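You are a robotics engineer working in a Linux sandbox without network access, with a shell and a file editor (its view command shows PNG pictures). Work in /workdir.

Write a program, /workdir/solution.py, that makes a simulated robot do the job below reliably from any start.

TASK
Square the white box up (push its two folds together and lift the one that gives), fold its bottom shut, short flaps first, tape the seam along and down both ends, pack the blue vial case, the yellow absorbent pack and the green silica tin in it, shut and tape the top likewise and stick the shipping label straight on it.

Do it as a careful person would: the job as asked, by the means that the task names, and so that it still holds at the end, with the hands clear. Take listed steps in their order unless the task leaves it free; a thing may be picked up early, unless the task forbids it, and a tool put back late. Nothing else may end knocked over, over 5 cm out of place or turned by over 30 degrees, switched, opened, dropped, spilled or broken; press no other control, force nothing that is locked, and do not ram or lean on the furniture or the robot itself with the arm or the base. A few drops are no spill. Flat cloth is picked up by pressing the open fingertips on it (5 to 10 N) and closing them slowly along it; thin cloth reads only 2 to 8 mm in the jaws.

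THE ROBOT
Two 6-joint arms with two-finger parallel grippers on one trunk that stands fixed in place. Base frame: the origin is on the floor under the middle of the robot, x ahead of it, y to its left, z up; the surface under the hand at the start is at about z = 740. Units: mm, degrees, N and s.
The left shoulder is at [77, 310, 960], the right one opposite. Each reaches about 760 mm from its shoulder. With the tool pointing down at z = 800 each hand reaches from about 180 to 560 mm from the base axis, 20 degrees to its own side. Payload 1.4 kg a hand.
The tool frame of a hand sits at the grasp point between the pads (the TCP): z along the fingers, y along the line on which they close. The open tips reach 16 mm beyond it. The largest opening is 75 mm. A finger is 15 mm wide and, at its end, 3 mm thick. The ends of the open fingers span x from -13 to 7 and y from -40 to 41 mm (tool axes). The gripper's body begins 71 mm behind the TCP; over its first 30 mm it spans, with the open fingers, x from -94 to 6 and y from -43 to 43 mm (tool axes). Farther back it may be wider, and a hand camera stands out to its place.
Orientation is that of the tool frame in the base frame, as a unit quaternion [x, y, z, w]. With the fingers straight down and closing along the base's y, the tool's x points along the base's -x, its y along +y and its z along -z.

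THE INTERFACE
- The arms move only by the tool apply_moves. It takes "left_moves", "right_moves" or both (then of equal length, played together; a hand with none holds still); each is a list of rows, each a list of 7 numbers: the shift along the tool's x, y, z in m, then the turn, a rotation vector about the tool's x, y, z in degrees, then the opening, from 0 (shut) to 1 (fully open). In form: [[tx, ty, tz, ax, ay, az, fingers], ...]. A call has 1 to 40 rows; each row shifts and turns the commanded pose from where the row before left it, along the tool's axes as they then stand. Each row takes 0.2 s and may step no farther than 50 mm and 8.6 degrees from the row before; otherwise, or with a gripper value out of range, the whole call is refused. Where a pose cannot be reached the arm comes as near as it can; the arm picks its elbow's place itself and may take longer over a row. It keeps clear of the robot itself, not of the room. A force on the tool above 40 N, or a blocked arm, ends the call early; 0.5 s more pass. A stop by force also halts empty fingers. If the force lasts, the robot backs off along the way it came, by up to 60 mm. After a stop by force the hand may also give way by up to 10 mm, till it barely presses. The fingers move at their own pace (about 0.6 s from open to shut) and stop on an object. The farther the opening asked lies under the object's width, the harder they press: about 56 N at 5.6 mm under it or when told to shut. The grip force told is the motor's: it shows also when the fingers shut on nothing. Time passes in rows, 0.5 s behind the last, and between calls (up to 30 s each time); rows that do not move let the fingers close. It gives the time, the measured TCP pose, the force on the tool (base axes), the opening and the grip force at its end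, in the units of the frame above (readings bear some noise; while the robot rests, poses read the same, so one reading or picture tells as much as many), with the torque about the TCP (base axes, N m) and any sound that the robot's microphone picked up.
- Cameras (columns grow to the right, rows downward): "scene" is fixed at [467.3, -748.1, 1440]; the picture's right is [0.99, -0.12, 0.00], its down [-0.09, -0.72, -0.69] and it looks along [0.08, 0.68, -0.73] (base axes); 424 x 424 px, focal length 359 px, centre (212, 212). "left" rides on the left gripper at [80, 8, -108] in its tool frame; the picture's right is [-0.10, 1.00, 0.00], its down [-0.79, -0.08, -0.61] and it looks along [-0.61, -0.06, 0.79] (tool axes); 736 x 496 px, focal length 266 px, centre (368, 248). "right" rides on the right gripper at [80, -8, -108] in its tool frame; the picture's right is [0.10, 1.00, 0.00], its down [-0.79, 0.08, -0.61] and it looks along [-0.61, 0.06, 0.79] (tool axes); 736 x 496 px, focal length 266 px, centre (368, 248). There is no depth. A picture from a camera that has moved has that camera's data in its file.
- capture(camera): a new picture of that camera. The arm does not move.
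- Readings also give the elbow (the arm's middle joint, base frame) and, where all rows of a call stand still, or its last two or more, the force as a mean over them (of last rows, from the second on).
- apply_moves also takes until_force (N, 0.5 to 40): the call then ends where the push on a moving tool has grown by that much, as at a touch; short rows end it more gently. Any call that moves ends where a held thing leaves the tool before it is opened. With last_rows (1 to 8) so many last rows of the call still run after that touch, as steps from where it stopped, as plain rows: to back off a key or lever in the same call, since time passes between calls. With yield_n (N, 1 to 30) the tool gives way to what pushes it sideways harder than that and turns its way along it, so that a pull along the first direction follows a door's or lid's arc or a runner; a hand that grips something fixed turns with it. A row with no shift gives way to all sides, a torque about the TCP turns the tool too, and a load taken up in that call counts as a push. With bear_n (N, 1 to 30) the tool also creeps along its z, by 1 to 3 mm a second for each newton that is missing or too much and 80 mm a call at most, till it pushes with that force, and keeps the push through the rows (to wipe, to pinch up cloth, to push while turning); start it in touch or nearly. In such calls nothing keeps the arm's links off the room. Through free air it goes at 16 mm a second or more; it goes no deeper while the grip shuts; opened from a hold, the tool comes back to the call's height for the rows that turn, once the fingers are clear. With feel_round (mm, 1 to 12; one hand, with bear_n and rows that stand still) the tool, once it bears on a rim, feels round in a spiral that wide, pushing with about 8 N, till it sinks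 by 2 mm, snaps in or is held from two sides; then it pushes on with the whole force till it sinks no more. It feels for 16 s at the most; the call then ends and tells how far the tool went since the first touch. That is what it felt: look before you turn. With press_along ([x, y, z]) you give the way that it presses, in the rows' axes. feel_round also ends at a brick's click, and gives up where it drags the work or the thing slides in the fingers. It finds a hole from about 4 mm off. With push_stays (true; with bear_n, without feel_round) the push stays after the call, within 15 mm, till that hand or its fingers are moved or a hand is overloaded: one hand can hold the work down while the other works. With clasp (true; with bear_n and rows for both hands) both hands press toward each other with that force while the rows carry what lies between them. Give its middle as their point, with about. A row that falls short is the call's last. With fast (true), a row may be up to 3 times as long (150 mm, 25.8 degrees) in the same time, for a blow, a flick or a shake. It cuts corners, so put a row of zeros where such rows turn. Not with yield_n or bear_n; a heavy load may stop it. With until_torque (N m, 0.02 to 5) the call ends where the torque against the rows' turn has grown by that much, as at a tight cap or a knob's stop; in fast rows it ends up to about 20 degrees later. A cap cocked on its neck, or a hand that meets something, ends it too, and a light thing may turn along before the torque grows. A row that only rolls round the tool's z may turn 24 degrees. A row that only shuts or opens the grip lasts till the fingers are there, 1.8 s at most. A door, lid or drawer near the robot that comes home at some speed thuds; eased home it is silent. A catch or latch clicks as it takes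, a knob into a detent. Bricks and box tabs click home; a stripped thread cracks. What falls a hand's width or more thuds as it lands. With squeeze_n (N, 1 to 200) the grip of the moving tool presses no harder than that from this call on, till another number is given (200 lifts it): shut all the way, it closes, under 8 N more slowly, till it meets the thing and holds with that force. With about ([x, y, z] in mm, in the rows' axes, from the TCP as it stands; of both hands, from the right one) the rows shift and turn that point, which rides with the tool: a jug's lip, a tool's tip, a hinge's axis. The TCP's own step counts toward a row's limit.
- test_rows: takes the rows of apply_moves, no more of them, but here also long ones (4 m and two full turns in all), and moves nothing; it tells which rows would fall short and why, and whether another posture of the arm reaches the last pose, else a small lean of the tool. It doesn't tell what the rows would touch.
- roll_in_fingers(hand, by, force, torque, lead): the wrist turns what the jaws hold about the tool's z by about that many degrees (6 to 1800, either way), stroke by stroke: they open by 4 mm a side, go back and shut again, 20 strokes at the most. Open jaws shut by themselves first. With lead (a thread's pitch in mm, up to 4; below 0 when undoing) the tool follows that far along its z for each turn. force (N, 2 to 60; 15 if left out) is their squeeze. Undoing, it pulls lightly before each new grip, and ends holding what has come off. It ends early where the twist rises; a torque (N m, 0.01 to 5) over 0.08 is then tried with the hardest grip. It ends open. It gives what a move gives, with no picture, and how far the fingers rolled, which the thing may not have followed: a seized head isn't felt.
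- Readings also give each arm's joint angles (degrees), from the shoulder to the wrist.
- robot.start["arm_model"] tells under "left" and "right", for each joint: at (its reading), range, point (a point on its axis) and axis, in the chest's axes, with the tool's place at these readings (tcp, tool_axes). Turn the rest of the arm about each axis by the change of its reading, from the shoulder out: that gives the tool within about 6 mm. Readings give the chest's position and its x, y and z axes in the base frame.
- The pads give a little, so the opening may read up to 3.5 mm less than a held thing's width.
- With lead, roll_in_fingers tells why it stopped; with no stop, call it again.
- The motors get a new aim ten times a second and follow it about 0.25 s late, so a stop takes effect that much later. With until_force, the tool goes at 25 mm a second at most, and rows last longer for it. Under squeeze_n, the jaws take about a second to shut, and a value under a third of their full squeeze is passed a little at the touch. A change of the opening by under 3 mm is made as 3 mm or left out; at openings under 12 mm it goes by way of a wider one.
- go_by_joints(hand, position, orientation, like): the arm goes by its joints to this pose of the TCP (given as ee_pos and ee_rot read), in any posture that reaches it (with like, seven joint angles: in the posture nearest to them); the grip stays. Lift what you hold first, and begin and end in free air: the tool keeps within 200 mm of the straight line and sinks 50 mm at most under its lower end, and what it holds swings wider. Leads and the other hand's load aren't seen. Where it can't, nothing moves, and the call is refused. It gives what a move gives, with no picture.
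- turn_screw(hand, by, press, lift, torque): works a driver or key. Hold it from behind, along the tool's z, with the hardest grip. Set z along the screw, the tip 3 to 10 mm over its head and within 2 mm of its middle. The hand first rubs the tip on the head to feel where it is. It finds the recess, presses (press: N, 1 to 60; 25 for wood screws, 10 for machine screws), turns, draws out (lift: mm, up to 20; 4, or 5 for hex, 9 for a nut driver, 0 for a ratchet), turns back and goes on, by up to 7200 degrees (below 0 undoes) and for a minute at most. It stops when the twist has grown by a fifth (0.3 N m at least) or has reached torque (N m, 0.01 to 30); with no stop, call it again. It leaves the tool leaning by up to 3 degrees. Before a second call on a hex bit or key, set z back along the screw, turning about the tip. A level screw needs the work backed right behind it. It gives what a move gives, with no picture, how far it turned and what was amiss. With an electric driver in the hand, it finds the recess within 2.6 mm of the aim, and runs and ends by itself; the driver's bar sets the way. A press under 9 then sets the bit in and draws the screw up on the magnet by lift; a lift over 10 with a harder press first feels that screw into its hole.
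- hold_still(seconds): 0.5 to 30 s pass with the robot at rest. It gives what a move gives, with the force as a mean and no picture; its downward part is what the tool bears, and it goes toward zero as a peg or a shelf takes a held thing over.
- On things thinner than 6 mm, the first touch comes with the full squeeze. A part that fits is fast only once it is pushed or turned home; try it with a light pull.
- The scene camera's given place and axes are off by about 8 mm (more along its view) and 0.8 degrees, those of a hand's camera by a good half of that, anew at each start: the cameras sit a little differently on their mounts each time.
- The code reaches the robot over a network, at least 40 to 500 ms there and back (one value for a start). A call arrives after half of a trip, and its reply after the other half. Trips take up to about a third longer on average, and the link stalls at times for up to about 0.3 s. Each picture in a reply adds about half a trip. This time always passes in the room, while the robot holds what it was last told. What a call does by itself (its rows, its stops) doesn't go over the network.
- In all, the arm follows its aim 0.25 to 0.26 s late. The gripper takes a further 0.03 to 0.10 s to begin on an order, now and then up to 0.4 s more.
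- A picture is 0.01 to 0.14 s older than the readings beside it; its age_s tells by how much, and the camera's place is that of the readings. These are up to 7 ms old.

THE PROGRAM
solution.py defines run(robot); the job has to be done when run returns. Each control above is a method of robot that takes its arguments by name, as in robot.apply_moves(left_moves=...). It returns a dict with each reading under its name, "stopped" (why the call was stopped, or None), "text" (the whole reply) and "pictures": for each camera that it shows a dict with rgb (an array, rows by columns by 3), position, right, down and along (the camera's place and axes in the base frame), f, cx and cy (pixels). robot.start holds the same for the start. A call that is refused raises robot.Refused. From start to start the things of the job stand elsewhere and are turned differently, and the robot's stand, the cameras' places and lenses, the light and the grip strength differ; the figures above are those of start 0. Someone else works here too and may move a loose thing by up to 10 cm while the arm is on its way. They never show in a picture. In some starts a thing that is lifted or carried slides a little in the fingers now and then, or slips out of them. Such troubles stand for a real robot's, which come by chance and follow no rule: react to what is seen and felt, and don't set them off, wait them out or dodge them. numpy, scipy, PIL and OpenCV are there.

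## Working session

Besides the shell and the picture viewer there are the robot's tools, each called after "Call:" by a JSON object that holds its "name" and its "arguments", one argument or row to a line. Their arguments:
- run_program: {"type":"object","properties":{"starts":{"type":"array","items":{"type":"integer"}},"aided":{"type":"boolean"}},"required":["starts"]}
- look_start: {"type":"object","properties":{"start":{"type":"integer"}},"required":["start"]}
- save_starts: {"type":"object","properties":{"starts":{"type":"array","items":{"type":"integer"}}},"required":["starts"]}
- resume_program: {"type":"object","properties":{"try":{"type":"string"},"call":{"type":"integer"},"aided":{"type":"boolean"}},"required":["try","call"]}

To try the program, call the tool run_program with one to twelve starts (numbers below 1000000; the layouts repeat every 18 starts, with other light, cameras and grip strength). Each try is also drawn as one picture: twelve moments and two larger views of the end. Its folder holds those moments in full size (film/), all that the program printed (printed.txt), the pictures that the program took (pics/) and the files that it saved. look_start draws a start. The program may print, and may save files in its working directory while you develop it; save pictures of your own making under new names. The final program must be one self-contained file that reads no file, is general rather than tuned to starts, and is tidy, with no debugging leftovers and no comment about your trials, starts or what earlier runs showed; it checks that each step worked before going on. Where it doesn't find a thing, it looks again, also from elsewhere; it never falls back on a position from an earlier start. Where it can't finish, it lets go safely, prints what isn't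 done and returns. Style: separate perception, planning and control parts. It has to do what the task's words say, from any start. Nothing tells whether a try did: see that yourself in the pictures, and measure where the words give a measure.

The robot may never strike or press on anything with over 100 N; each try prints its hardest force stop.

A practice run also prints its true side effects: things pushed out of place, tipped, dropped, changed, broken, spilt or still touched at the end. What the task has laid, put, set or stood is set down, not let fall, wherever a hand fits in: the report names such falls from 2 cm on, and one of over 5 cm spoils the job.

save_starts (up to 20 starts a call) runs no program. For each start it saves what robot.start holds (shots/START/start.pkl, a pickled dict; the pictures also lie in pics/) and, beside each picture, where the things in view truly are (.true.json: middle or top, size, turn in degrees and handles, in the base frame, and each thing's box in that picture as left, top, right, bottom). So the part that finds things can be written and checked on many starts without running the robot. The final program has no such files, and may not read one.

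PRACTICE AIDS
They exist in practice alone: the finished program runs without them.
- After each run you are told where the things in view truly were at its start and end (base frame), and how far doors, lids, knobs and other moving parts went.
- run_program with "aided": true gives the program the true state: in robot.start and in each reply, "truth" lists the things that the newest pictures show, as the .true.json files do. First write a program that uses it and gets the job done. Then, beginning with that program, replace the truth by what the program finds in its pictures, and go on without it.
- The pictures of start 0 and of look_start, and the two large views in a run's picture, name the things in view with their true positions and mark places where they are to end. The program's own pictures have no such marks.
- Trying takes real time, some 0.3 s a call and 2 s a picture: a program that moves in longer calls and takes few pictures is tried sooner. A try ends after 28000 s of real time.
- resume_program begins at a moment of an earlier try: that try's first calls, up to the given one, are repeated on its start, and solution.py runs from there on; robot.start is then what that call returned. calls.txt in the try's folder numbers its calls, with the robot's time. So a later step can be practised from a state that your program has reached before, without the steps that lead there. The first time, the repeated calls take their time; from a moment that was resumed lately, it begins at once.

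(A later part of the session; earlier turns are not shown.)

```bash
cd /workdir && cat src/a_geometry.py src/b_shapes.py src/c_models.py
```

```text
"""Sets up a flat carton, packs it, tapes it shut and labels it, with two arms.

The parts are: geometry, models of the things, perception, planning, control and the job.
Lengths are in mm, angles in degrees and forces in N, in the robot's base frame.
"""
from collections import namedtuple
from dataclasses import dataclass, replace
from functools import cached_property, lru_cache, partial
from itertools import combinations, product

import cv2
import numpy as np
from scipy.optimize import least_squares
from scipy.spatial.distance import cdist
from scipy.spatial.transform import Rotation


class Trouble(Exception):
    """A step cannot be done, or did not work."""


class NoRoom(Trouble):
    """No way of doing a step is within reach and clear of all else."""


# ======================================================================================
# Geometry
# ======================================================================================

def vec(*values):
    return np.array(values, float)


ZERO, UP, EYE = vec(0, 0, 0), vec(0, 0, 1), np.eye(3)
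TABLE = 740.0


def unit(v):
    v = np.asarray(v, float)
    return v / np.linalg.norm(v, axis=-1, keepdims=True)


def sin(angle):
    return np.sin(np.radians(angle))


def cos(angle):
    return np.cos(np.radians(angle))


def tan(angle):
    return np.tan(np.radians(angle))


def bearing(y, x):
    return np.degrees(np.arctan2(y, x))


def wrap(angle, period=360):
    return (angle + period / 2) % period - period / 2


def rot_x(angle):
    c, s = cos(angle), sin(angle)
    return np.array([[1, 0, 0], [0, c, -s], [0, s, c]])


def rot_y(angle):
    c, s = cos(angle), sin(angle)
    return np.array([[c, 0, s], [0, 1, 0], [-s, 0, c]])


def rot_z(angle):
    c, s = cos(angle), sin(angle)
    return np.array([[c, -s, 0], [s, c, 0], [0, 0, 1]])


def rot(turn):
    return cv2.Rodrigues(np.radians(turn))[0]


def turn_of(R):
    return Rotation.from_matrix(R).as_rotvec(degrees=True)


def axes(z, x):
    """The orientation with this z axis whose x axis lies nearest to x."""
    z, x = unit(z), np.asarray(x, float)
    x = unit(x - z * (x @ z))
    y = z[[1, 2, 0]] * x[[2, 0, 1]] - z[[2, 0, 1]] * x[[1, 2, 0]]
    return np.array([x, y, z]).T


def line(a, b, spacing):
    a, b = np.asarray(a, float), np.asarray(b, float)
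    return np.linspace(a, b, int(np.linalg.norm(b - a) / spacing) + 2)


class Frame:
    """A place and an orientation. With @ it carries another frame, or points."""

    def __init__(self, p=ZERO, R=EYE):
        self.p, self.R = np.asarray(p, float), R

    def __matmul__(self, other):
        if isinstance(other, Frame):
            return Frame(self.p + self.R @ other.p, self.R @ other.R)
        return self.p + np.asarray(other, float) @ self.R.T

    @property
    def inverse(self):
        return Frame(-self.p @ self.R, self.R.T)

    @property
    def yaw(self):
        return bearing(self.R[1, 0], self.R[0, 0])

    def shifted(self, shift):
        return Frame(self.p + shift, self.R)

    def raised(self, height):
        return self.shifted(UP * height)

    def backed(self, distance):
        return self.shifted(-distance * self.R[:, 2])

    def apart(self, other):
        """The distance and the angle to another frame."""
        return np.linalg.norm(other.p - self.p), np.linalg.norm(turn_of(self.R.T @ other.R))

    def toward(self, other, share):
        return Frame(self.p + (other.p - self.p) * share,
                     self.R @ rot(turn_of(self.R.T @ other.R) * share))


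def level(x, y, yaw, z=TABLE):
    return Frame((x, y, z), rot_z(yaw))


def placing(point, at, R):
    """The frame with orientation R that has its own point at the given place."""
    return Frame(at - R @ np.asarray(point, float), R)


# --- the arms -------------------------------------------------------------------------

HANDS = ("left", "right")
SIDE = {"left": 1.0, "right": -1.0}
OTHER = {"left": "right", "right": "left"}
JOINT_LOW, JOINT_HIGH = vec(-148, -88, 2, -88, -88, -118), vec(148, 118, 175, 88, 88, 118)
JOINT_AXES = (2, 1, 1, 1, 0, 2)
JOINT_STIFFNESS = vec(320, 320, 320, 15, 14.5, 11)          # N m per radian
LINKS = vec((20, 0, 0), (0, 0, 264), (-60, 0, 245), (0, 0, 74), (0, 0, 0), (44, 0, 166.3))
FULL_OPENING = 75.0
DOWN = axes((0, 0, -1), (-1, 0, 0))


def arm_base(hand):
    return vec(60, 300 * SIDE[hand], 960)


def chain(hand, q):
    """The frames of the six joints and of the tool."""
    frames = [Frame(arm_base(hand), rot_z(q[0]))]
    turns = rot_y(q[1]), rot_y(q[2]), rot_y(q[3]), rot_x(q[4]), rot_z(q[5]), EYE
    for link, turn in zip(LINKS, turns):
        frames.append(frames[-1] @ Frame(link, turn))
    return frames


def tool_at(hand, q):
    return chain(hand, q)[-1]


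def joints_at(hand, tool):
    """The joint angles for a pose of the tool; they pass their limits if it is out of reach."""
    wrist = tool @ -LINKS[5] - arm_base(hand)
    swing = bearing(wrist[1], wrist[0])
    R = rot_z(-swing) @ tool.R
    sideways = -np.degrees(np.arcsin(np.clip(R[1, 2], -1, 1)))
    pitch = (bearing(R[0, 2], R[2, 2]) + 60) % 360 - 60
    out = np.hypot(wrist[0], wrist[1]) - LINKS[0, 0] - LINKS[3, 2] * sin(pitch)
    height = wrist[2] - LINKS[3, 2] * cos(pitch)
    upper, fore = LINKS[1, 2], np.linalg.norm(LINKS[2])
    bend_cos = (out ** 2 + height ** 2 - upper ** 2 - fore ** 2) / (2 * upper * fore)
    bend = np.degrees(np.arccos(np.clip(bend_cos, -1, 1)) - 2 * max(bend_cos - 1, 0))
    shoulder = bearing(out, height) - bearing(fore * sin(bend), upper + fore * bend_cos)
    elbow = bend + bearing(-LINKS[2, 0], LINKS[2, 2])
    roll = Frame(ZERO, (rot_y(pitch) @ rot_x(sideways)).T @ R).yaw
    return vec(swing, shoulder, elbow, pitch - shoulder - elbow, sideways, roll)


def joint_margin(q):
    """How far the joints are from their limits, and the arm, in mm, from its full stretch."""
    bend = q[2] - bearing(-LINKS[2, 0], LINKS[2, 2])
    return min((q - JOINT_LOW).min(), (JOINT_HIGH - q).min(), (bend ** 2 / 51 if bend > 0 else bend) - 1)


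def jacobian(hand, q, point):
    """How far a point that rides with the tool moves (m) for a radian of each joint."""
    frames = chain(hand, q)[:6]
    directions = np.array([f.R[:, k] for f, k in zip(frames, JOINT_AXES)])
    return np.cross(directions, (point - np.array([f.p for f in frames])) / 1000).T


def camera_mount(hand):
    side = SIDE[hand]
    return Frame((80, 8 * side, -108), axes((-0.61, -0.06 * side, 0.79), (-0.10 * side, 1, 0)))


# ======================================================================================
# Models of the robot and the things
# ======================================================================================

Block = namedtuple("Block", "frame half")
Balls = namedtuple("Balls", "centres radii")


def block(centre, size, R=EYE):
    return Block(Frame(centre, R), np.asarray(size, float) / 2)


def balls(*groups):
    """Joins groups of centres, each with one radius or with its own radii."""
    groups = [(np.atleast_2d(centres), radius) for centres, radius in groups]
    return Balls(np.vstack([c for c, _ in groups]),
                 np.concatenate([np.zeros(len(c)) + radius for c, radius in groups]))


def carried(frame, shape):
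    return Balls(frame @ shape.centres, shape.radii)


def gaps(shape, blocks):
    """The distance from the nearest ball of the shape to each block."""
    places, halves = np.array([(b.frame.p, b.half) for b in blocks]).transpose(1, 0, 2)[..., None]
    local = np.array([b.frame.R.T for b in blocks]) @ (shape.centres.T.copy() - places)
    beyond = np.abs(local) - halves
    distance = np.sqrt((np.maximum(beyond, 0) ** 2).sum(1)) + np.minimum(beyond.max(1), 0)
    return (distance - shape.radii).min(1)


def gap_between(a, b):
    """The room between two arms. The robot stops them short, as if their links were thicker."""
    def facing(shape, other):
        beyond = shape.centres - np.clip(shape.centres, other.centres.min(0), other.centres.max(0))
        distance = np.linalg.norm(beyond, axis=1)
        return distance < max(distance.min() + 1, 180)

    i, j = facing(a, b), facing(b, a)
    return (cdist(a.centres[i], b.centres[j]) - 1.7 * (a.radii[i, None] + b.radii[j])).min()


def finger_points():
    """Points on the skin of one finger of a shut gripper, in the tool's axes."""
    sections = ((16, -12, 3), (-19, -33, 10), (-45, -55, 19), (-68, -94, 27))
    points = []
    for lower, upper in zip(sections, sections[1:]):
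        for z, fin, thickness in np.linspace(lower, upper, 3, endpoint=upper is sections[-1]):
            points += [line((fin, y, z), (6, y, z), 16) for y in (0, thickness)]
    return np.vstack(points)


FINGER = finger_points()
PALM = np.array(list(product(np.linspace(-88, 0, 7), np.linspace(-39, 39, 6), (-77, -95))))
ARM_LINKS = {1: balls((line((0, 0, 60), (0, 0, 264), 35), 48)),
             2: balls((line((-60, 0, 30), (-60, 0, 245), 25), 36)),
             3: balls((line((0, -20, 0), (0, 20, 0), 20), 38), (line(ZERO, (0, 0, 74), 25), 36)),
             4: balls((line((-45, 0, 0), (20, 0, 0), 20), 36))}
TRUNK = [block((20, 0, 840), (300, 900, 110)), block((20, 0, 1100), (90, 90, 500))]
TABLE_TOP = block((900, 0, TABLE - 50), (1280, 2000, 100))


@lru_cache(maxsize=64)
def hand_shape(hand, grip):
    """Balls that fill the gripper and its camera, in the tool's axes."""
    finger = FINGER + vec(0, grip * FULL_OPENING / 2, 0)
    camera = camera_mount(hand).p
    return balls((finger, 0), (finger * vec(1, -1, 1), 0), (PALM, 7),
                 (line((-10, 0, -112), camera, 10), 6), (camera + vec(2, 0, -2), 17),
                 (line((-44, 0, -125), (-44, 0, -166), 14), 35))


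def arm_shape(hand, q, grip):
    frames = chain(hand, q)
    links = [carried(frames[k], shape) for k, shape in ARM_LINKS.items()]
    return balls(carried(frames[-1], hand_shape(hand, grip)), *links)


class Model(namedtuple("Model", "edges tangents skin colours blocks")):
    """What a thing looks like: points on its edges and on its coloured skin, and its bulk."""

    def at(self, frame):
        return Model(frame @ self.edges, self.tangents @ frame.R.T, frame @ self.skin, self.colours,
                     [Block(frame @ b.frame, b.half) for b in self.blocks])


def joined(*models):
    arrays = [np.concatenate(group) for group in list(zip(*models))[:4]]
    return Model(*arrays, [b for model in models for b in model.blocks])


def spread(half, spacing):
    count = max(1, round(2 * half / spacing))
    return ((np.arange(count) + 0.5) / count * 2 - 1) * half


def cuboid(size, colour, centre=ZERO, spacing=12.0):
    """A cuboid, or a plate if one side of it is nought."""
    half = np.asarray(size, float) / 2
    edges, tangents, skin = [], [], []
    for k in range(3):
        i, j = (k + 1) % 3, (k + 2) % 3
        if half[k]:
            for a, b in set(product((-half[i], half[i]), (-half[j], half[j]))):
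                along = spread(half[k], spacing)[:, None] * EYE[k]
                edges += list(along + a * EYE[i] + b * EYE[j])
                tangents += [EYE[k]] * len(along)
        if half[i] and half[j]:
            grid = product({-half[k], half[k]}, spread(half[i], spacing * 1.5), spread(half[j], spacing * 1.5))
            skin += [c * EYE[k] + a * EYE[i] + b * EYE[j] for c, a, b in grid]
    model = Model(np.array(edges), np.array(tangents), np.array(skin), np.full(len(skin), colour),
                  [block(ZERO, size)])
    return model.at(Frame(centre))


def drum(radius, height, colour, centre=ZERO, hollow=0.0):
    """An upright cylinder, or a disc if it has no height."""
    angles = np.linspace(0, 360, int(radius * 0.8), endpoint=False)
    ring = np.column_stack([cos(angles), sin(angles), 0 * angles])
    top, rims = UP * height / 2, {-height / 2, height / 2}
    skin = np.vstack([ring * (radius - 5) + top, ring * (hollow + 5) + top, ring * radius])
    side = radius * 2 * cos(45)
    model = Model(np.vstack([ring * radius + UP * z for z in rims]), np.vstack([np.cross(UP, ring)] * len(rims)),
                  skin, np.full(len(skin), colour),
                  [block(ZERO, (side, side, height), rot_z(a)) for a in (0, 30, 60)])
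    return model.at(Frame(centre))


def outline(corners, spacing=10.0):
    """Edges alone, from pairs of corners."""
    runs = [line(a, b, spacing) for a, b in corners]
    tangents = [np.tile(unit(run[-1] - run[0]), (len(run), 1)) for run in runs]
    return Model(np.vstack(runs), np.vstack(tangents), np.zeros((0, 3)), np.array([], str), [])


def skin_of(model):
    return model._replace(edges=model.edges[:0], tangents=model.tangents[:0])


def fingers_model():
    """The outline of the open fingers as their own camera sees it, in the tool's axes."""
    edges = vec(((3.3, 3.6, 16), (7.7, 6.2, -16)), ((7.7, 6.7, -18), (7.7, 17.6, -43)),
                ((-11.3, 1.2, 16), (-31.3, 0.5, -17)), ((3.7, 1.4, 18), (-8.3, 1.2, 18)))
    edges = edges + vec(0, FULL_OPENING / 2, 0)
    return outline([*edges, *(edges * vec(1, -1, 1))], 3)


# --- things that lie on the table; their frames are on it -----------------------------

CASE, PACK, TIN = "blue vial case", "yellow absorbent pack", "green silica tin"
GUN, FEEDER, LEAFLET, FLAT, BOX = "tape gun", "label feeder", "leaflet", "flat box", "box"
ITEM_SIZE = {CASE: vec(85, 50, 38), PACK: vec(90, 52, 30), TIN: vec(48, 48, 36)}
LOOSE = (*ITEM_SIZE, GUN, FEEDER)
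LABEL_SIZE, LABEL_PLACE = vec(114, 76, 0), vec(-25.7, 0, 75.5)
ROLLER, ROLLER_RADIUS, HANDLE = vec(104.5, -59.5, 29), 12.0, vec(-125, -27.5, 29)


def flat_box_model():
    """Its x lies along the folds, and the fold that gives is at y = -185."""
    corners = []
    for side in (-1, 1):
        corners += [((126.8 * side, -178, 13), (126.8 * side, 28, 13)),
                    ((123 * side, 43, 12.7), (123 * side, 178, 7.8)),
                    ((58 * side, -183.5, 13), (120 * side, -183.5, 13)),
                    ((56 * side, 182.7, 7.8), (118 * side, 182.7, 7.8))]
    return joined(outline(corners), skin_of(cuboid((246, 366, 0), "white", (0, 0, 7), 14)))


def gun_model():
    """The gun lies on its side, with its x from the handle toward the roller."""
    return joined(cuboid((129, 22, 28), "red", HANDLE, 9), drum(ROLLER_RADIUS, 48, "dark", ROLLER),
                  drum(54, 48, "orange", (0, 0, 30), hollow=38), drum(38, 0, "red", (0, 0, 54)))


# The tape on its way from the roll to the roller.
LOOSE_TAPE = cuboid((106, 0, 48), "orange", spacing=5).at(Frame((52, -63, 29), rot_z(-9.5)))
MODELS = {
    CASE: cuboid(ITEM_SIZE[CASE], "blue", (0, 0, 19), 7),
    PACK: cuboid(ITEM_SIZE[PACK], "yellow", (0, 0, 15), 7),
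    TIN: drum(24, 36, "green", (0, 0, 18)),
    GUN: gun_model(),
    FEEDER: joined(cuboid((107, 118, 73), "dark", (4.7, 0, 36.5)), cuboid(LABEL_SIZE, "white", LABEL_PLACE, 6)),
    LEAFLET: cuboid((297, 420, 0), "grey", spacing=20).at(placing((-148.5, 0, 0), ZERO, rot_y(-63))),
    FLAT: flat_box_model(),
}


@dataclass(frozen=True)
class Thing:
    name: str
    place: Frame

    @property
    def form(self):
        return MODELS[self.name]

    @cached_property
    def model(self):
        return self.form.at(self.place)

    def at(self, place):
        return replace(self, place=place)


# --- the box, once it is open ---------------------------------------------------------

HALF_LENGTH, HALF_WIDTH, FLAP, HALF_CARD = 112.0, 77.0, 75.0, 2.0
SHORT_HINGE, LONG_HINGE, LID = 47.0, 51.0, 53.0
# The flaps of one end, and the walls that they hang on, are numbered left, right, near, far.
SHORT_FLAPS, LONG_FLAPS = (0, 1), (2, 3)
HINGE_HEIGHT = (SHORT_HINGE, SHORT_HINGE, LONG_HINGE, LONG_HINGE)
HALF_HINGE = (HALF_WIDTH, HALF_WIDTH, HALF_LENGTH, HALF_LENGTH)
# Points on both sides of the seam that the tape must cover, along it and down its ends.
SEAM = np.array([(x, y, z) for y in (-8, 8) for x, z in (*((x, LID + 1) for x in range(-100, 101, 20)),
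                                                         *product((-115, 115), (LID - 18, LID - 32)))], float)
UPRIGHT, SHUT = (0.0, 0.0, 0.0, 0.0), (90.0, 90.0, 90.0, 90.0)


def card(width, height, centre=ZERO):
    """An upright plate whose colour counts only on its outside, toward y."""
    plate = cuboid((width, 0, height), "grey", centre)
    return plate._replace(skin=plate.skin + vec(0, 3.1, 0))


WALL_PLATES = [card(2 * half, 2 * height) for half, height in zip(HALF_HINGE, HINGE_HEIGHT)]
FLAP_PLATES = [card(2 * half - 8, FLAP, UP * FLAP / 2) for half in HALF_HINGE]


def walls(lean):
    """The frames in the middle of the walls, each with its y outward."""
    across = vec(sin(lean), cos(lean), 0) * HALF_WIDTH
    return (Frame((HALF_LENGTH, 0, 0), rot_z(-90 - lean)), Frame((-HALF_LENGTH, 0, 0), rot_z(90 - lean)),
            Frame(across), Frame(-across, rot_z(180)))


@lru_cache(maxsize=256)
def carton_form(lean, flaps, bottom_shut):
    parts = []
    for k, wall in enumerate(walls(lean)):
        parts += [WALL_PLATES[k].at(wall), FLAP_PLATES[k].at(wall @ Frame(UP * HINGE_HEIGHT[k], rot_x(flaps[k]))),
                  FLAP_PLATES[k].at(wall @ Frame(-UP * HINGE_HEIGHT[k], rot_x(180 - 90 * bottom_shut)))]
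    return joined(*parts)


@dataclass(frozen=True)
class Carton(Thing):
    """The box. Its x runs along its length to the left and its z to the end that is worked on.

    place: the frame on the table under its middle, with x along the box
    tip: 0 with that end up, 90 with it toward the robot, 180 with it down
    lean: how far the walls are out of square
    flaps: how far that end's left, right, near and far flaps are folded in
    """
    tip: float = 0.0
    lean: float = 0.0
    flaps: tuple = UPRIGHT
    bottom_shut: bool = False

    @property
    def depth(self):
        """How far the end that points down lies from the middle."""
        return LID if self.bottom_shut and self.tip < 90 else LONG_HINGE + FLAP

    @cached_property
    def attitude(self):
        half_width = HALF_CARD + HALF_WIDTH * cos(self.lean)
        return Frame(UP * (half_width * abs(sin(self.tip)) + self.depth * abs(cos(self.tip))), rot_x(-self.tip))

    @property
    def frame(self):
        return self.place @ self.attitude

    @property
    def top(self):
        """The frame in the middle of the shut flaps of a standing box."""
        return self.frame @ Frame(UP * LID)

    def hinge(self, flap, angle):
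        """The frame on the hinge of a flap that is folded in by an angle, with z along the flap and y outward."""
        return self.frame @ walls(self.lean)[flap] @ Frame(UP * HINGE_HEIGHT[flap], rot_x(angle))

    def folded(self, angle, *flaps):
        return replace(self, flaps=tuple(float(angle) if k in flaps else old for k, old in enumerate(self.flaps)))

    def without(self, *flaps):
        """The model with no bulk where these flaps are."""
        return self.model._replace(blocks=[b for k, b in enumerate(self.model.blocks) if k % 3 != 1 or k // 3 not in flaps])

    @property
    def form(self):
        return carton_form(self.lean, self.flaps, self.bottom_shut).at(self.attitude)

    @property
    def solid(self):
        """The model with the room between the walls filled."""
        inside = 2 * vec(HALF_LENGTH - HALF_WIDTH * abs(sin(self.lean)), HALF_WIDTH * cos(self.lean), SHORT_HINGE)
        return self.model._replace(blocks=[*self.model.blocks, Block(self.frame, inside / 2)])
```

```bash
cd /workdir && cat src/e_planning.py src/e_planning2.py src/f_control.py
```

```text
# ======================================================================================
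# Planning
# ======================================================================================

FINGERTIP = vec(0, 0, 15)

# Where a tool is to be, how far its fingers are open (None: as they are), and the force with
# which it is to push at a point of its own.
Aim = namedtuple("Aim", "tool grip push at", defaults=(None, ZERO, FINGERTIP))

TRAVEL_GAP = 22.0
JOINT_STEP = 4.0


class Route:
    """Finds a way in joint space for one arm, round blocks and the other arm."""

    def __init__(self, hand, shape_at, blocks, other_arm, start, goal):
        self.hand, self.shape_at, self.blocks, self.other_arm = hand, shape_at, blocks, other_arm
        self.start, self.goal, self.gap = start, goal, TRAVEL_GAP
        self.ends = [(q, self.clearance(q)) for q in (start, goal)]
        self.margin = min(6.0, joint_margin(start), joint_margin(goal)) - 0.1

    def clearance(self, q):
        shape = self.shape_at(q)
        return min(gaps(shape, self.blocks).min(), gap_between(shape, self.other_arm))

    def is_free(self, q):
        """Near its two ends the way may lie as close to things as the ends themselves do."""
        needed = min(self.gap, *(gap - 2 + self.gap / 60 * np.abs(q - end).max() for end, gap in self.ends))
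        return joint_margin(q) >= self.margin and self.clearance(q) >= needed

    def is_open(self, a, b):
        return all(self.is_free(q) for q in joint_line(a, b, JOINT_STEP / 2)[::-1])

    def find(self):
        for self.gap, tries in ((TRAVEL_GAP, 300), (TRAVEL_GAP / 2, 1200)):
            way = [self.start, self.goal] if self.is_open(self.start, self.goal) else self._search(tries)
            if way:
                return way
        raise Trouble(f"the {self.hand} arm finds no free way")

    def _search(self, tries):
        random = np.random.default_rng(0)
        low, high = np.minimum(self.start, self.goal), np.maximum(self.start, self.goal)
        trees = [self._sprout(self.start), self._sprout(self.goal)]
        for attempt in range(tries):
            spread = 25 + attempt / 8
            target = np.clip(random.uniform(low - spread, high + spread), JOINT_LOW, JOINT_HIGH)
            one = self._grow(trees[attempt % 2], target, 8)
            two = self._grow(trees[1 - attempt % 2], one[-1], 200)
            if np.allclose(one[-1], two[-1]):
                way = one + two[-2::-1]
                return self._shorten(way[::-1] if attempt % 2 else way)
        return None

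    def _sprout(self, root):
        """A tree whose first branches lead the tool straight up, back and outward."""
        tool, tree = tool_at(self.hand, root), [[root]]
        ways_out = UP, -tool.R[:, 2], vec(0, SIDE[self.hand], 0)
        for direction in (*ways_out, *map(sum, combinations(ways_out, 2))):
            way = [root]
            for distance in range(10, 160, 10):
                q = joints_at(self.hand, tool.shifted(direction * distance))
                if np.abs(q - way[-1]).max() > 3 * JOINT_STEP or not self.is_free(q):
                    break
                way = way + [q]
                tree.append(way)
        return tree

    def _grow(self, tree, target, steps):
        """A tree is a list of ways from its root; the nearest one is led on toward the target."""
        way = min(tree, key=lambda w: np.linalg.norm(w[-1] - target))
        for q in joint_line(way[-1], target, JOINT_STEP * 0.75)[:steps]:
            if not self.is_free(q):
                break
            way = way + [q]
            tree.append(way)
        return way

    def _shorten(self, way):
        short, at = [way[0]], 0
        while at < len(way) - 1:
            ahead = range(len(way) - 1, at + 1, -2)
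            at = next((k for k in ahead if self.is_open(way[at], way[k])), at + 1)
            short.append(way[at])
        return short


def joint_line(a, b, step):
    return np.linspace(a, b, int(np.abs(b - a).max() / step) + 2)[1:]


def mirrored(hand, q):
    """A posture of the left arm, as this arm takes it."""
    side = SIDE[hand]
    return np.asarray(q, float) * vec(side, 1, 1, 1, side, side)


def leaning(toward, by, yaw=0.0):
    """The tool pointing down, turned by yaw, then leant so that it points toward a bearing."""
    return rot_z(toward) @ rot_y(-by) @ rot_z(yaw - toward) @ DOWN


# --- scripts, and how they are fitted to the table ------------------------------------

# The aims of the hands, the model of the thing that they work on, whether the fingers may touch
# it, the model of a thing that the first of the hands carries, and whether the pose is binding.
Pose = namedtuple("Pose", "aims worked touching carried binding")
Plan = namedtuple("Plan", "values place script worst in_the_way")
# A shortfall is 0 where there is ample room and 10 where there is none left.
AMPLE, BEARABLE = 4.0, 7.5


class Script(dict):
    """Named runs of poses. A hand that has no aim in a pose stays where it is."""

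    def add(self, name, worked=None, touching=True, carried=None, **aims):
        self.setdefault(name, []).append(Pose(aims, worked, touching, carried, True))

    def then(self, following):
        """Makes the place at which this script ends suit the one that is to follow."""
        self["then"] = [pose._replace(binding=False) for pose in following.poses[::2]]
        return self

    @property
    def poses(self):
        aims, poses = {}, []
        for pose in (pose for run in self.values() for pose in run):
            aims = {**pose.aims, **{hand: aim for hand, aim in aims.items() if hand not in pose.aims}}
            poses.append(pose._replace(aims=aims))
        return poses

    @property
    def sweep(self):
        """Balls for all that moves."""
        groups = []
        for pose in self.poses:
            groups += [arm_shape(hand, joints_at(hand, aim.tool), aim.grip) for hand, aim in pose.aims.items()]
            groups += [bulk(model) for model in (pose.worked, pose.carried) if model]
        return balls(*groups)


class Recipe:
    """Writes a script for things from free values: ranges as (least, usual, most), choices as lists."""

    def __init__(self, write, free, station=None, values=()):
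        self.write, self.free, self.station, self.values = write, free, station, dict(values)

    def __call__(self, *things, **values):
        usual = {name: free[0] if isinstance(free, list) else free[1] for name, free in self.free.items()}
        return self.write(*things, **{**usual, **self.values, **values})

    def given(self, **values):
        """The same recipe with these values settled."""
        free = {name: free for name, free in self.free.items() if name not in values}
        return Recipe(self.write, free, self.station, {**self.values, **values})

    def like(self, values):
        """The same recipe with these values as its usual ones."""
        free = {name: (free[0], values[name], free[2]) if isinstance(free, tuple) else free
                for name, free in self.free.items()}
        return Recipe(self.write, free, self.station, self.values)

    def here(self):
        return Recipe(self.write, self.free, None, self.values)


def recipe(station=None, **free):
    """A station holds the ranges of x, y and yaw within which the thing may be shifted first."""
    return lambda write: Recipe(write, free, station)


def bulk(model):
    return balls((model.edges[::2], 2.0), (model.skin[::3], 2.0))


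def shortfall(room, wanted):
    return 10 * np.maximum(1 - np.asarray(room) / wanted, 0)


class Planner:
    """Tunes a recipe till its poses are within reach and clear of what stands about."""

    def __init__(self, bench, thing, *also_handled):
        self.bench, self.thing, self.also_handled = bench, thing, also_handled
        handled = [one.name for one in (thing, *also_handled)]
        others = [other for other in bench.things.values() if other.name not in handled]
        groups = [bench.fixtures] + [other.model.blocks for other in others]
        self.names = np.array(["fixtures"] + [other.name for other in others])
        self.blocks = [b for group in groups for b in group]
        self.firsts = np.cumsum([0] + [len(group) for group in groups[:-1]])
        self.already = self._crowding(thing.model)
        self._postures = {}

    def plan(self, recipe):
        """A plan for the thing where it stands if that will do, and round the items if that can be."""
        plan = self._plan_at(recipe, None)
        if plan.worst > AMPLE and recipe.station:
            shifted = self._plan_at(recipe, recipe.station)
            if shifted.worst < plan.worst - 2 * (plan.worst < BEARABLE):
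                plan = shifted
        if plan.worst > BEARABLE:
            raise NoRoom(f"there is no room to work on the {self.thing.name}")
        return plan

    def _plan_at(self, recipe, station):
        plan = self._tune(recipe, station, ITEM_SIZE)
        if plan.worst < BEARABLE and plan.in_the_way:
            around = self._tune(recipe.like(plan.values), station, ())
            if around.worst < AMPLE:
                return around
        return plan

    def _tune(self, recipe, station, movable):
        ranges = {name: free for name, free in recipe.free.items() if isinstance(free, tuple)}
        choices = {name: free for name, free in recipe.free.items() if isinstance(free, list)}
        choices = [dict(zip(choices, chosen)) for chosen in product(*choices.values())]
        low, usual, high = np.array([*ranges.values(), *(station or ())], float).reshape(-1, 3).T
        scale, fixed = (high - low) / 4, ~np.isin(self.names, list(movable))
        low, high = (low - usual) / scale, (high - usual) / scale

        def weigh(steps, chosen):
            numbers = usual + steps * scale
            values = {**dict(zip(ranges, numbers)), **chosen}
            place = level(*numbers[-3:]) if station else None
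            script = recipe(self.thing.at(place or self.thing.place), *self.also_handled, **values)
            own, others = self.shortfalls(script)
            misfit = np.concatenate([own.ravel(), others[:, fixed].ravel()])
            in_the_way = self.names[~fixed & (others.max(0) > AMPLE)].tolist()
            return np.concatenate([misfit, 0.7 * steps]), Plan(values, place, script, misfit.max(), in_the_way)

        def best(starts, count):
            return sorted(starts, key=lambda start: np.linalg.norm(weigh(*start)[0]))[:count]

        def starts():
            yield from best([(0 * usual, chosen) for chosen in choices], 2)
            random = np.random.default_rng(0)
            yield from best([(0.8 * random.uniform(low, high), choices[k % len(choices)])
                             for k in range(5 * len(usual))], 2)

        plans = []
        for steps, chosen in starts():
            if len(usual):
                steps = descend(lambda steps: weigh(steps, chosen)[0], steps, low, high)
            plans.append(weigh(steps, chosen)[1])
            if plans[-1].worst < AMPLE + 0.8 * (len(plans) - 1) or recipe.station and not station:
                break
        return min(plans, key=lambda plan: plan.worst)

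    def _nearness(self, shape, wanted):
        return shortfall(np.minimum.reduceat(gaps(shape, self.blocks), self.firsts), wanted)

    def _crowding(self, model):
        """How far a thing comes too near to each of the others and, last, to the table's edge."""
        low = model.edges[model.edges[:, 2] < TABLE + 14]
        return np.append(self._nearness(bulk(model), 22), shortfall(self.bench.inset(low).min(initial=99) + 35, 35))

    def _posture(self, hand, aim):
        """The arm's shape, whole and in two parts, and its shortfalls that the work has no part in."""
        key = hand, aim.grip, aim.tool.p.tobytes(), aim.tool.R.tobytes()
        if key not in self._postures:
            q = joints_at(hand, aim.tool)
            shape = arm_shape(hand, q, aim.grip)
            fingers, rest = (Balls(*(part[(shape.radii == 0) == kind] for part in shape)) for kind in (True, False))
            own = shortfall((joint_margin(q), gaps(rest, [self.bench.table])[0]), (12, 14))
            if len(self._postures) > 1000:
                self._postures.clear()
            self._postures[key] = shape, fingers, rest, own, self._nearness(shape, 20)
        return self._postures[key]

    def shortfalls(self, script):
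        """For each pose: those of the hands at their work, and those toward each other thing."""
        own, others = [], []
        for pose in script.poses:
            mine, near, shapes = np.zeros(11), np.zeros((4, len(self.names))), []
            for k, (hand, aim) in enumerate(pose.aims.items()):
                shape, fingers, rest, mine[4 * k:4 * k + 2], near[k] = self._posture(hand, aim)
                shapes.append(shape)
                if pose.worked:
                    mine[4 * k + 2] = shortfall(gaps(rest, pose.worked.blocks).min(), 10)
                    mine[4 * k + 3] = shortfall(gaps(fingers, pose.worked.blocks).min() + 11 * pose.touching, 8)
            if len(shapes) == 2:
                mine[8] = shortfall(gap_between(*shapes), 30)
            if pose.carried:
                near[2] = self._nearness(bulk(pose.carried), 16)
                if len(shapes) == 2:
                    mine[9] = shortfall(gaps(shapes[1], pose.carried.blocks).min(), 14)
            if pose.worked:
                *near[3], mine[10] = np.maximum(self._crowding(pose.worked) - self.already, 0)
            own.append(mine if pose.binding else AMPLE * mine / (mine + 8))
            others.append(near if pose.binding else AMPLE * near / (near + 8))
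        return np.array(own), np.vstack(others)

    def free_spot(self, hand, sweep):
        """A place for the thing within easy reach, well away from all else and from a sweep."""
        spots = GRID[::3, ::3].reshape(-1, 3)
        reach = np.linalg.norm((spots - arm_base(hand))[:, :2], axis=1)
        spots = spots[(reach > 260) & (reach < 500) & (self.bench.inset(spots) > 45) & (spots[:, 1] < self.bench.left - 130)]
        reach = np.linalg.norm((spots - arm_base(hand))[:, :2], axis=1)
        low = sweep.centres[:, 2] - sweep.radii < TABLE + 60
        swept = (cdist(spots[:, :2], sweep.centres[low, :2]) - sweep.radii[low]).min(1, initial=999)
        beside = np.array([gaps(balls((spot + UP * 25, 0)), self.blocks).min() for spot in spots])
        worth = (np.minimum(swept, 110) + np.minimum(beside, 100) + 0.25 * np.minimum(SIDE[hand] * spots[:, 1], 450)
                 - 0.05 * np.linalg.norm(spots - self.thing.place.p, axis=1) - 0.6 * np.maximum(reach - 410, 0))
        size = ITEM_SIZE[self.thing.name][0] / 2
        worth[(swept < size + 20) | (beside < size + 20)] = -np.inf
        if np.isinf(worth.max(initial=-np.inf)):
            raise Trouble(f"there is no free place for the {self.thing.name}")
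        return spots[worth.argmax()]


def descend(misfit, values, low, high):
    """The values between bounds, sought from the ones given, that make the sum of squared misfits small."""
    now = misfit(values)
    for _ in range(10):
        if np.abs(now).max() < 1.5:
            break
        slopes = np.column_stack([misfit(values + step * 0.05) - now for step in np.eye(len(values))]) / 0.05
        pull = -slopes.T @ now
        slopes[:, ((values <= low) & (pull < 0)) | ((values >= high) & (pull > 0))] = 0
        trials = [np.clip(values - np.linalg.solve(slopes.T @ slopes + damping * np.eye(len(values)), slopes.T @ now),
                          low, high) for damping in (0.3, 5, 60, 800)]
        after, best = min(((misfit(trial), trial) for trial in trials), key=lambda pair: pair[0] @ pair[0])
        gain = now @ now - after @ after
        if gain > 0:
            values, now = best, after
        if gain < 1 + 0.03 * now @ now:
            break
    return values


# ======================================================================================
# Control
# ======================================================================================

# What a hand carries: the thing as it lay, the tool's frame in that of the thing, and its weight.
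Load = namedtuple("Load", "thing grasp weight")


class Arms:
    """Moves both arms by true poses of their tools, allowing for their soft, offset joints."""

    def __init__(self, robot):
        self.robot, self.reply = robot, robot.start
        self.offsets = {hand: np.zeros(6) for hand in HANDS}
        self.load = dict.fromkeys(HANDS)
        self.aim = {hand: Aim(self.tool(hand), 1.0) for hand in HANDS}
        self.told = {hand: tool_at(hand, self.readings(hand)) for hand in HANDS}
        self.heard = ""

    # --- readings ---

    def readings(self, hand):
        j, side = self.reply[hand + "_joint angles"], -SIDE[hand]
        return vec(side * j[0], j[1], j[3], j[4], side * (j[5] - 90), side * j[6])

    def joints(self, hand):
        return self.readings(hand) + self.offsets[hand]

    def tool(self, hand):
        return tool_at(hand, self.joints(hand))

    def width(self, hand):
        return self.reply[hand + "_grip_width"]

    def pushing(self, hand, at=FINGERTIP):
        """The force that the hand exerts, judged by how far its joints give."""
        give = np.radians(joints_at(hand, self.told[hand]) - self.readings(hand))
        trust = 1 / vec(1.2, 1.2, 1.2, 0.1, 0.1, 0.08)
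        levers = jacobian(hand, self.joints(hand), self.tool(hand) @ at).T
        return np.linalg.lstsq(levers * trust[:, None], JOINT_STIFFNESS * give * trust, rcond=None)[0]

    def shape(self, hand, q=None, grip=None):
        q = self.joints(hand) if q is None else q
        shape = arm_shape(hand, q, self.width(hand) / FULL_OPENING if grip is None else grip)
        if self.load[hand]:
            thing, grasp, _ = self.load[hand]
            shape = balls(shape, carried(tool_at(hand, q) @ grasp.inverse, bulk(thing.form)))
        return shape

    def recalibrate(self, offsets):
        self.offsets = offsets
        for hand in HANDS:
            q = joints_at(hand, self.told[hand]) + offsets[hand]
            self.aim[hand] = Aim(tool_at(hand, q), self.aim[hand].grip)

    def anchor(self, hand):
        """Makes the robot's own idea of the commanded pose the same as the one kept here."""
        told = self.told[hand]
        self._take(self.robot.go_by_joints(
            hand=hand, position=told.p.tolist(), like=list(self.reply[hand + "_joint angles"]),
            orientation=Rotation.from_matrix(told.R).as_quat().tolist()))

    def relax(self, *hands):
        """Makes the hands aim for where they are."""
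        for hand in hands:
            self.aim[hand] = Aim(self.tool(hand), self.aim[hand].grip)
            self.told[hand] = tool_at(hand, self.readings(hand))
            self.anchor(hand)

    # --- moves ---

    def move(self, step=30.0, turn=6.0, squeeze=None, touch=None, **ways):
        """Leads each named hand straight through its aims, in step with the other one.

        With touch, the move ends at a push of that many newtons; the result tells whether it did.
        """
        ways = {hand: [as_aim(aim) for aim in (way if isinstance(way, list) else [way])]
                for hand, way in ways.items()}
        tracks = {hand: [self.aim[hand]] for hand in ways}
        for k in range(max(map(len, ways.values()))):
            legs = {hand: (tracks[hand][-1], way[min(k, len(way) - 1)]) for hand, way in ways.items()}
            count = max(rows_needed(a, b, step, turn) for a, b in legs.values())
            for hand, (a, b) in legs.items():
                tracks[hand] += [between(a, b, (i + 1) / count) for i in range(count)]
        options = {"squeeze_n": squeeze, "until_force": touch}
        stopped = self._play({hand: track[1:] for hand, track in tracks.items()},
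                             {name: value for name, value in options.items() if value})
        if stopped and not touch:
            raise Trouble("a move was stopped: " + stopped)
        return bool(stopped)

    def follow(self, poses, step=6.0, turn=3.0, **how):
        """Goes through the poses of a script."""
        ways = {hand: [self.aim[hand]] for hand in HANDS if any(hand in pose.aims for pose in poses)}
        for pose, (hand, way) in product(poses, ways.items()):
            way.append(pose.aims.get(hand, way[-1]))
        return self.move(step, turn, **how, **{hand: way[1:] for hand, way in ways.items()})

    def grip(self, squeeze=200, **grips):
        self.move(squeeze=squeeze, **{hand: [self.aim[hand]._replace(grip=grip)] * 2
                                      for hand, grip in grips.items()})

    def travel(self, blocks, **goals):
        """Takes each named hand to its aim through free air."""
        goals = {hand: as_aim(goal) for hand, goal in goals.items()}
        goals = {hand: between(self.aim[hand], goal, 1.0) for hand, goal in goals.items()}
        routes = self._routes(blocks, goals)
        for stage in [routes] if self._fit_together(routes, goals) else [[r] for r in routes]:
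            count = max(len(way) for _, way in stage)
            self.move(step=45, turn=7.5, **{
                hand: [Aim(tool_at(hand, way[min(k, len(way) - 1)]), goals[hand].grip)
                       for k in range(count)] for hand, way in stage})

    def _routes(self, blocks, goals):
        """The ways of the hands, in an order in which they can be gone one after the other."""
        failure = None
        for order in (list(goals), list(goals)[::-1])[:len(goals)]:
            at, routes = {hand: joints_at(hand, self.aim[hand].tool) for hand in HANDS}, []
            try:
                for hand in order:
                    goal, other = joints_at(hand, goals[hand].tool), OTHER[hand]
                    if joint_margin(goal) < 0:
                        raise Trouble(f"the {hand} hand cannot reach its goal")
                    grip = goals[hand].grip
                    route = Route(hand, lambda q: self.shape(hand, q, grip), blocks,
                                  self.shape(other, at[other]), at[hand], goal)
                    if route.ends[1][1] < -3:
                        raise Trouble(f"the {hand} hand has no room at its goal")
                    way = route.find()
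                    routes.append((hand, np.vstack([joint_line(a, b, 6) for a, b in zip(way, way[1:])])))
                    at[hand] = goal
                return routes
            except Trouble as trouble:
                failure = trouble
        raise failure

    def _fit_together(self, routes, goals):
        if len(routes) < 2:
            return True
        apart = [gap_between(*(self.shape(hand, way[min(k, len(way) - 1)], goals[hand].grip)
                               for hand, way in routes))
                 for k in range(max(len(way) for _, way in routes))]
        return min(apart) >= min(2 * TRAVEL_GAP, apart[0], apart[-1])

    def _command(self, hand, aim):
        """The pose to tell the robot so that the tool is at its aim and pushes as it should."""
        q = joints_at(hand, aim.tool)
        torque = jacobian(hand, q, aim.tool @ aim.at).T @ aim.push
        if self.load[hand]:
            _, grasp, weight = self.load[hand]
            torque += jacobian(hand, q, (aim.tool @ grasp.inverse).p)[2] * weight
        q = q - self.offsets[hand] + np.degrees(torque / JOINT_STIFFNESS)
        if joint_margin(q) < 0:
            raise Trouble(f"the {hand} hand cannot reach {aim.tool.p.round()}")
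        return tool_at(hand, q)

    def _play(self, tracks, options):
        commands = {hand: [self.told[hand]] + [self._command(hand, aim) for aim in track]
                    for hand, track in tracks.items()}
        count = len(next(iter(tracks.values())))
        for first in range(0, count, 40):
            part = range(first, min(first + 40, count))
            rows = {hand + "_moves": [row(*commands[hand][k:k + 2], tracks[hand][k].grip) for k in part]
                    for hand in tracks}
            self._take(self.robot.apply_moves(**rows, **options))
            for hand in tracks:
                self.aim[hand], self.told[hand] = tracks[hand][part[-1]], commands[hand][part[-1] + 1]
            stopped, fell_short = self.reply["stopped"], "out of reach" in self.reply["text"]
            if stopped or fell_short:
                self.relax(*tracks)
                if fell_short:
                    raise Trouble("an arm fell short of its aim")
                return stopped
        return None

    def _take(self, reply):
        self.reply = reply
        self.heard += str(reply.get("heard") or "")


def as_aim(goal):
    return goal if isinstance(goal, Aim) else Aim(goal)


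def rows_needed(a, b, step, turn):
    distance, angle = a.tool.apart(b.tool)
    return int(max(1, np.ceil(max(distance / step, angle / turn, np.linalg.norm(b.push - a.push) / 3))))


def between(a, b, share):
    return Aim(a.tool.toward(b.tool, share), a.grip if b.grip is None else b.grip,
               a.push + (b.push - a.push) * share, a.at + (b.at - a.at) * share)


def row(before, after, grip):
    change = before.inverse @ after
    return [*(change.p / 1000).tolist(), *turn_of(change.R).tolist(), float(grip)]
```

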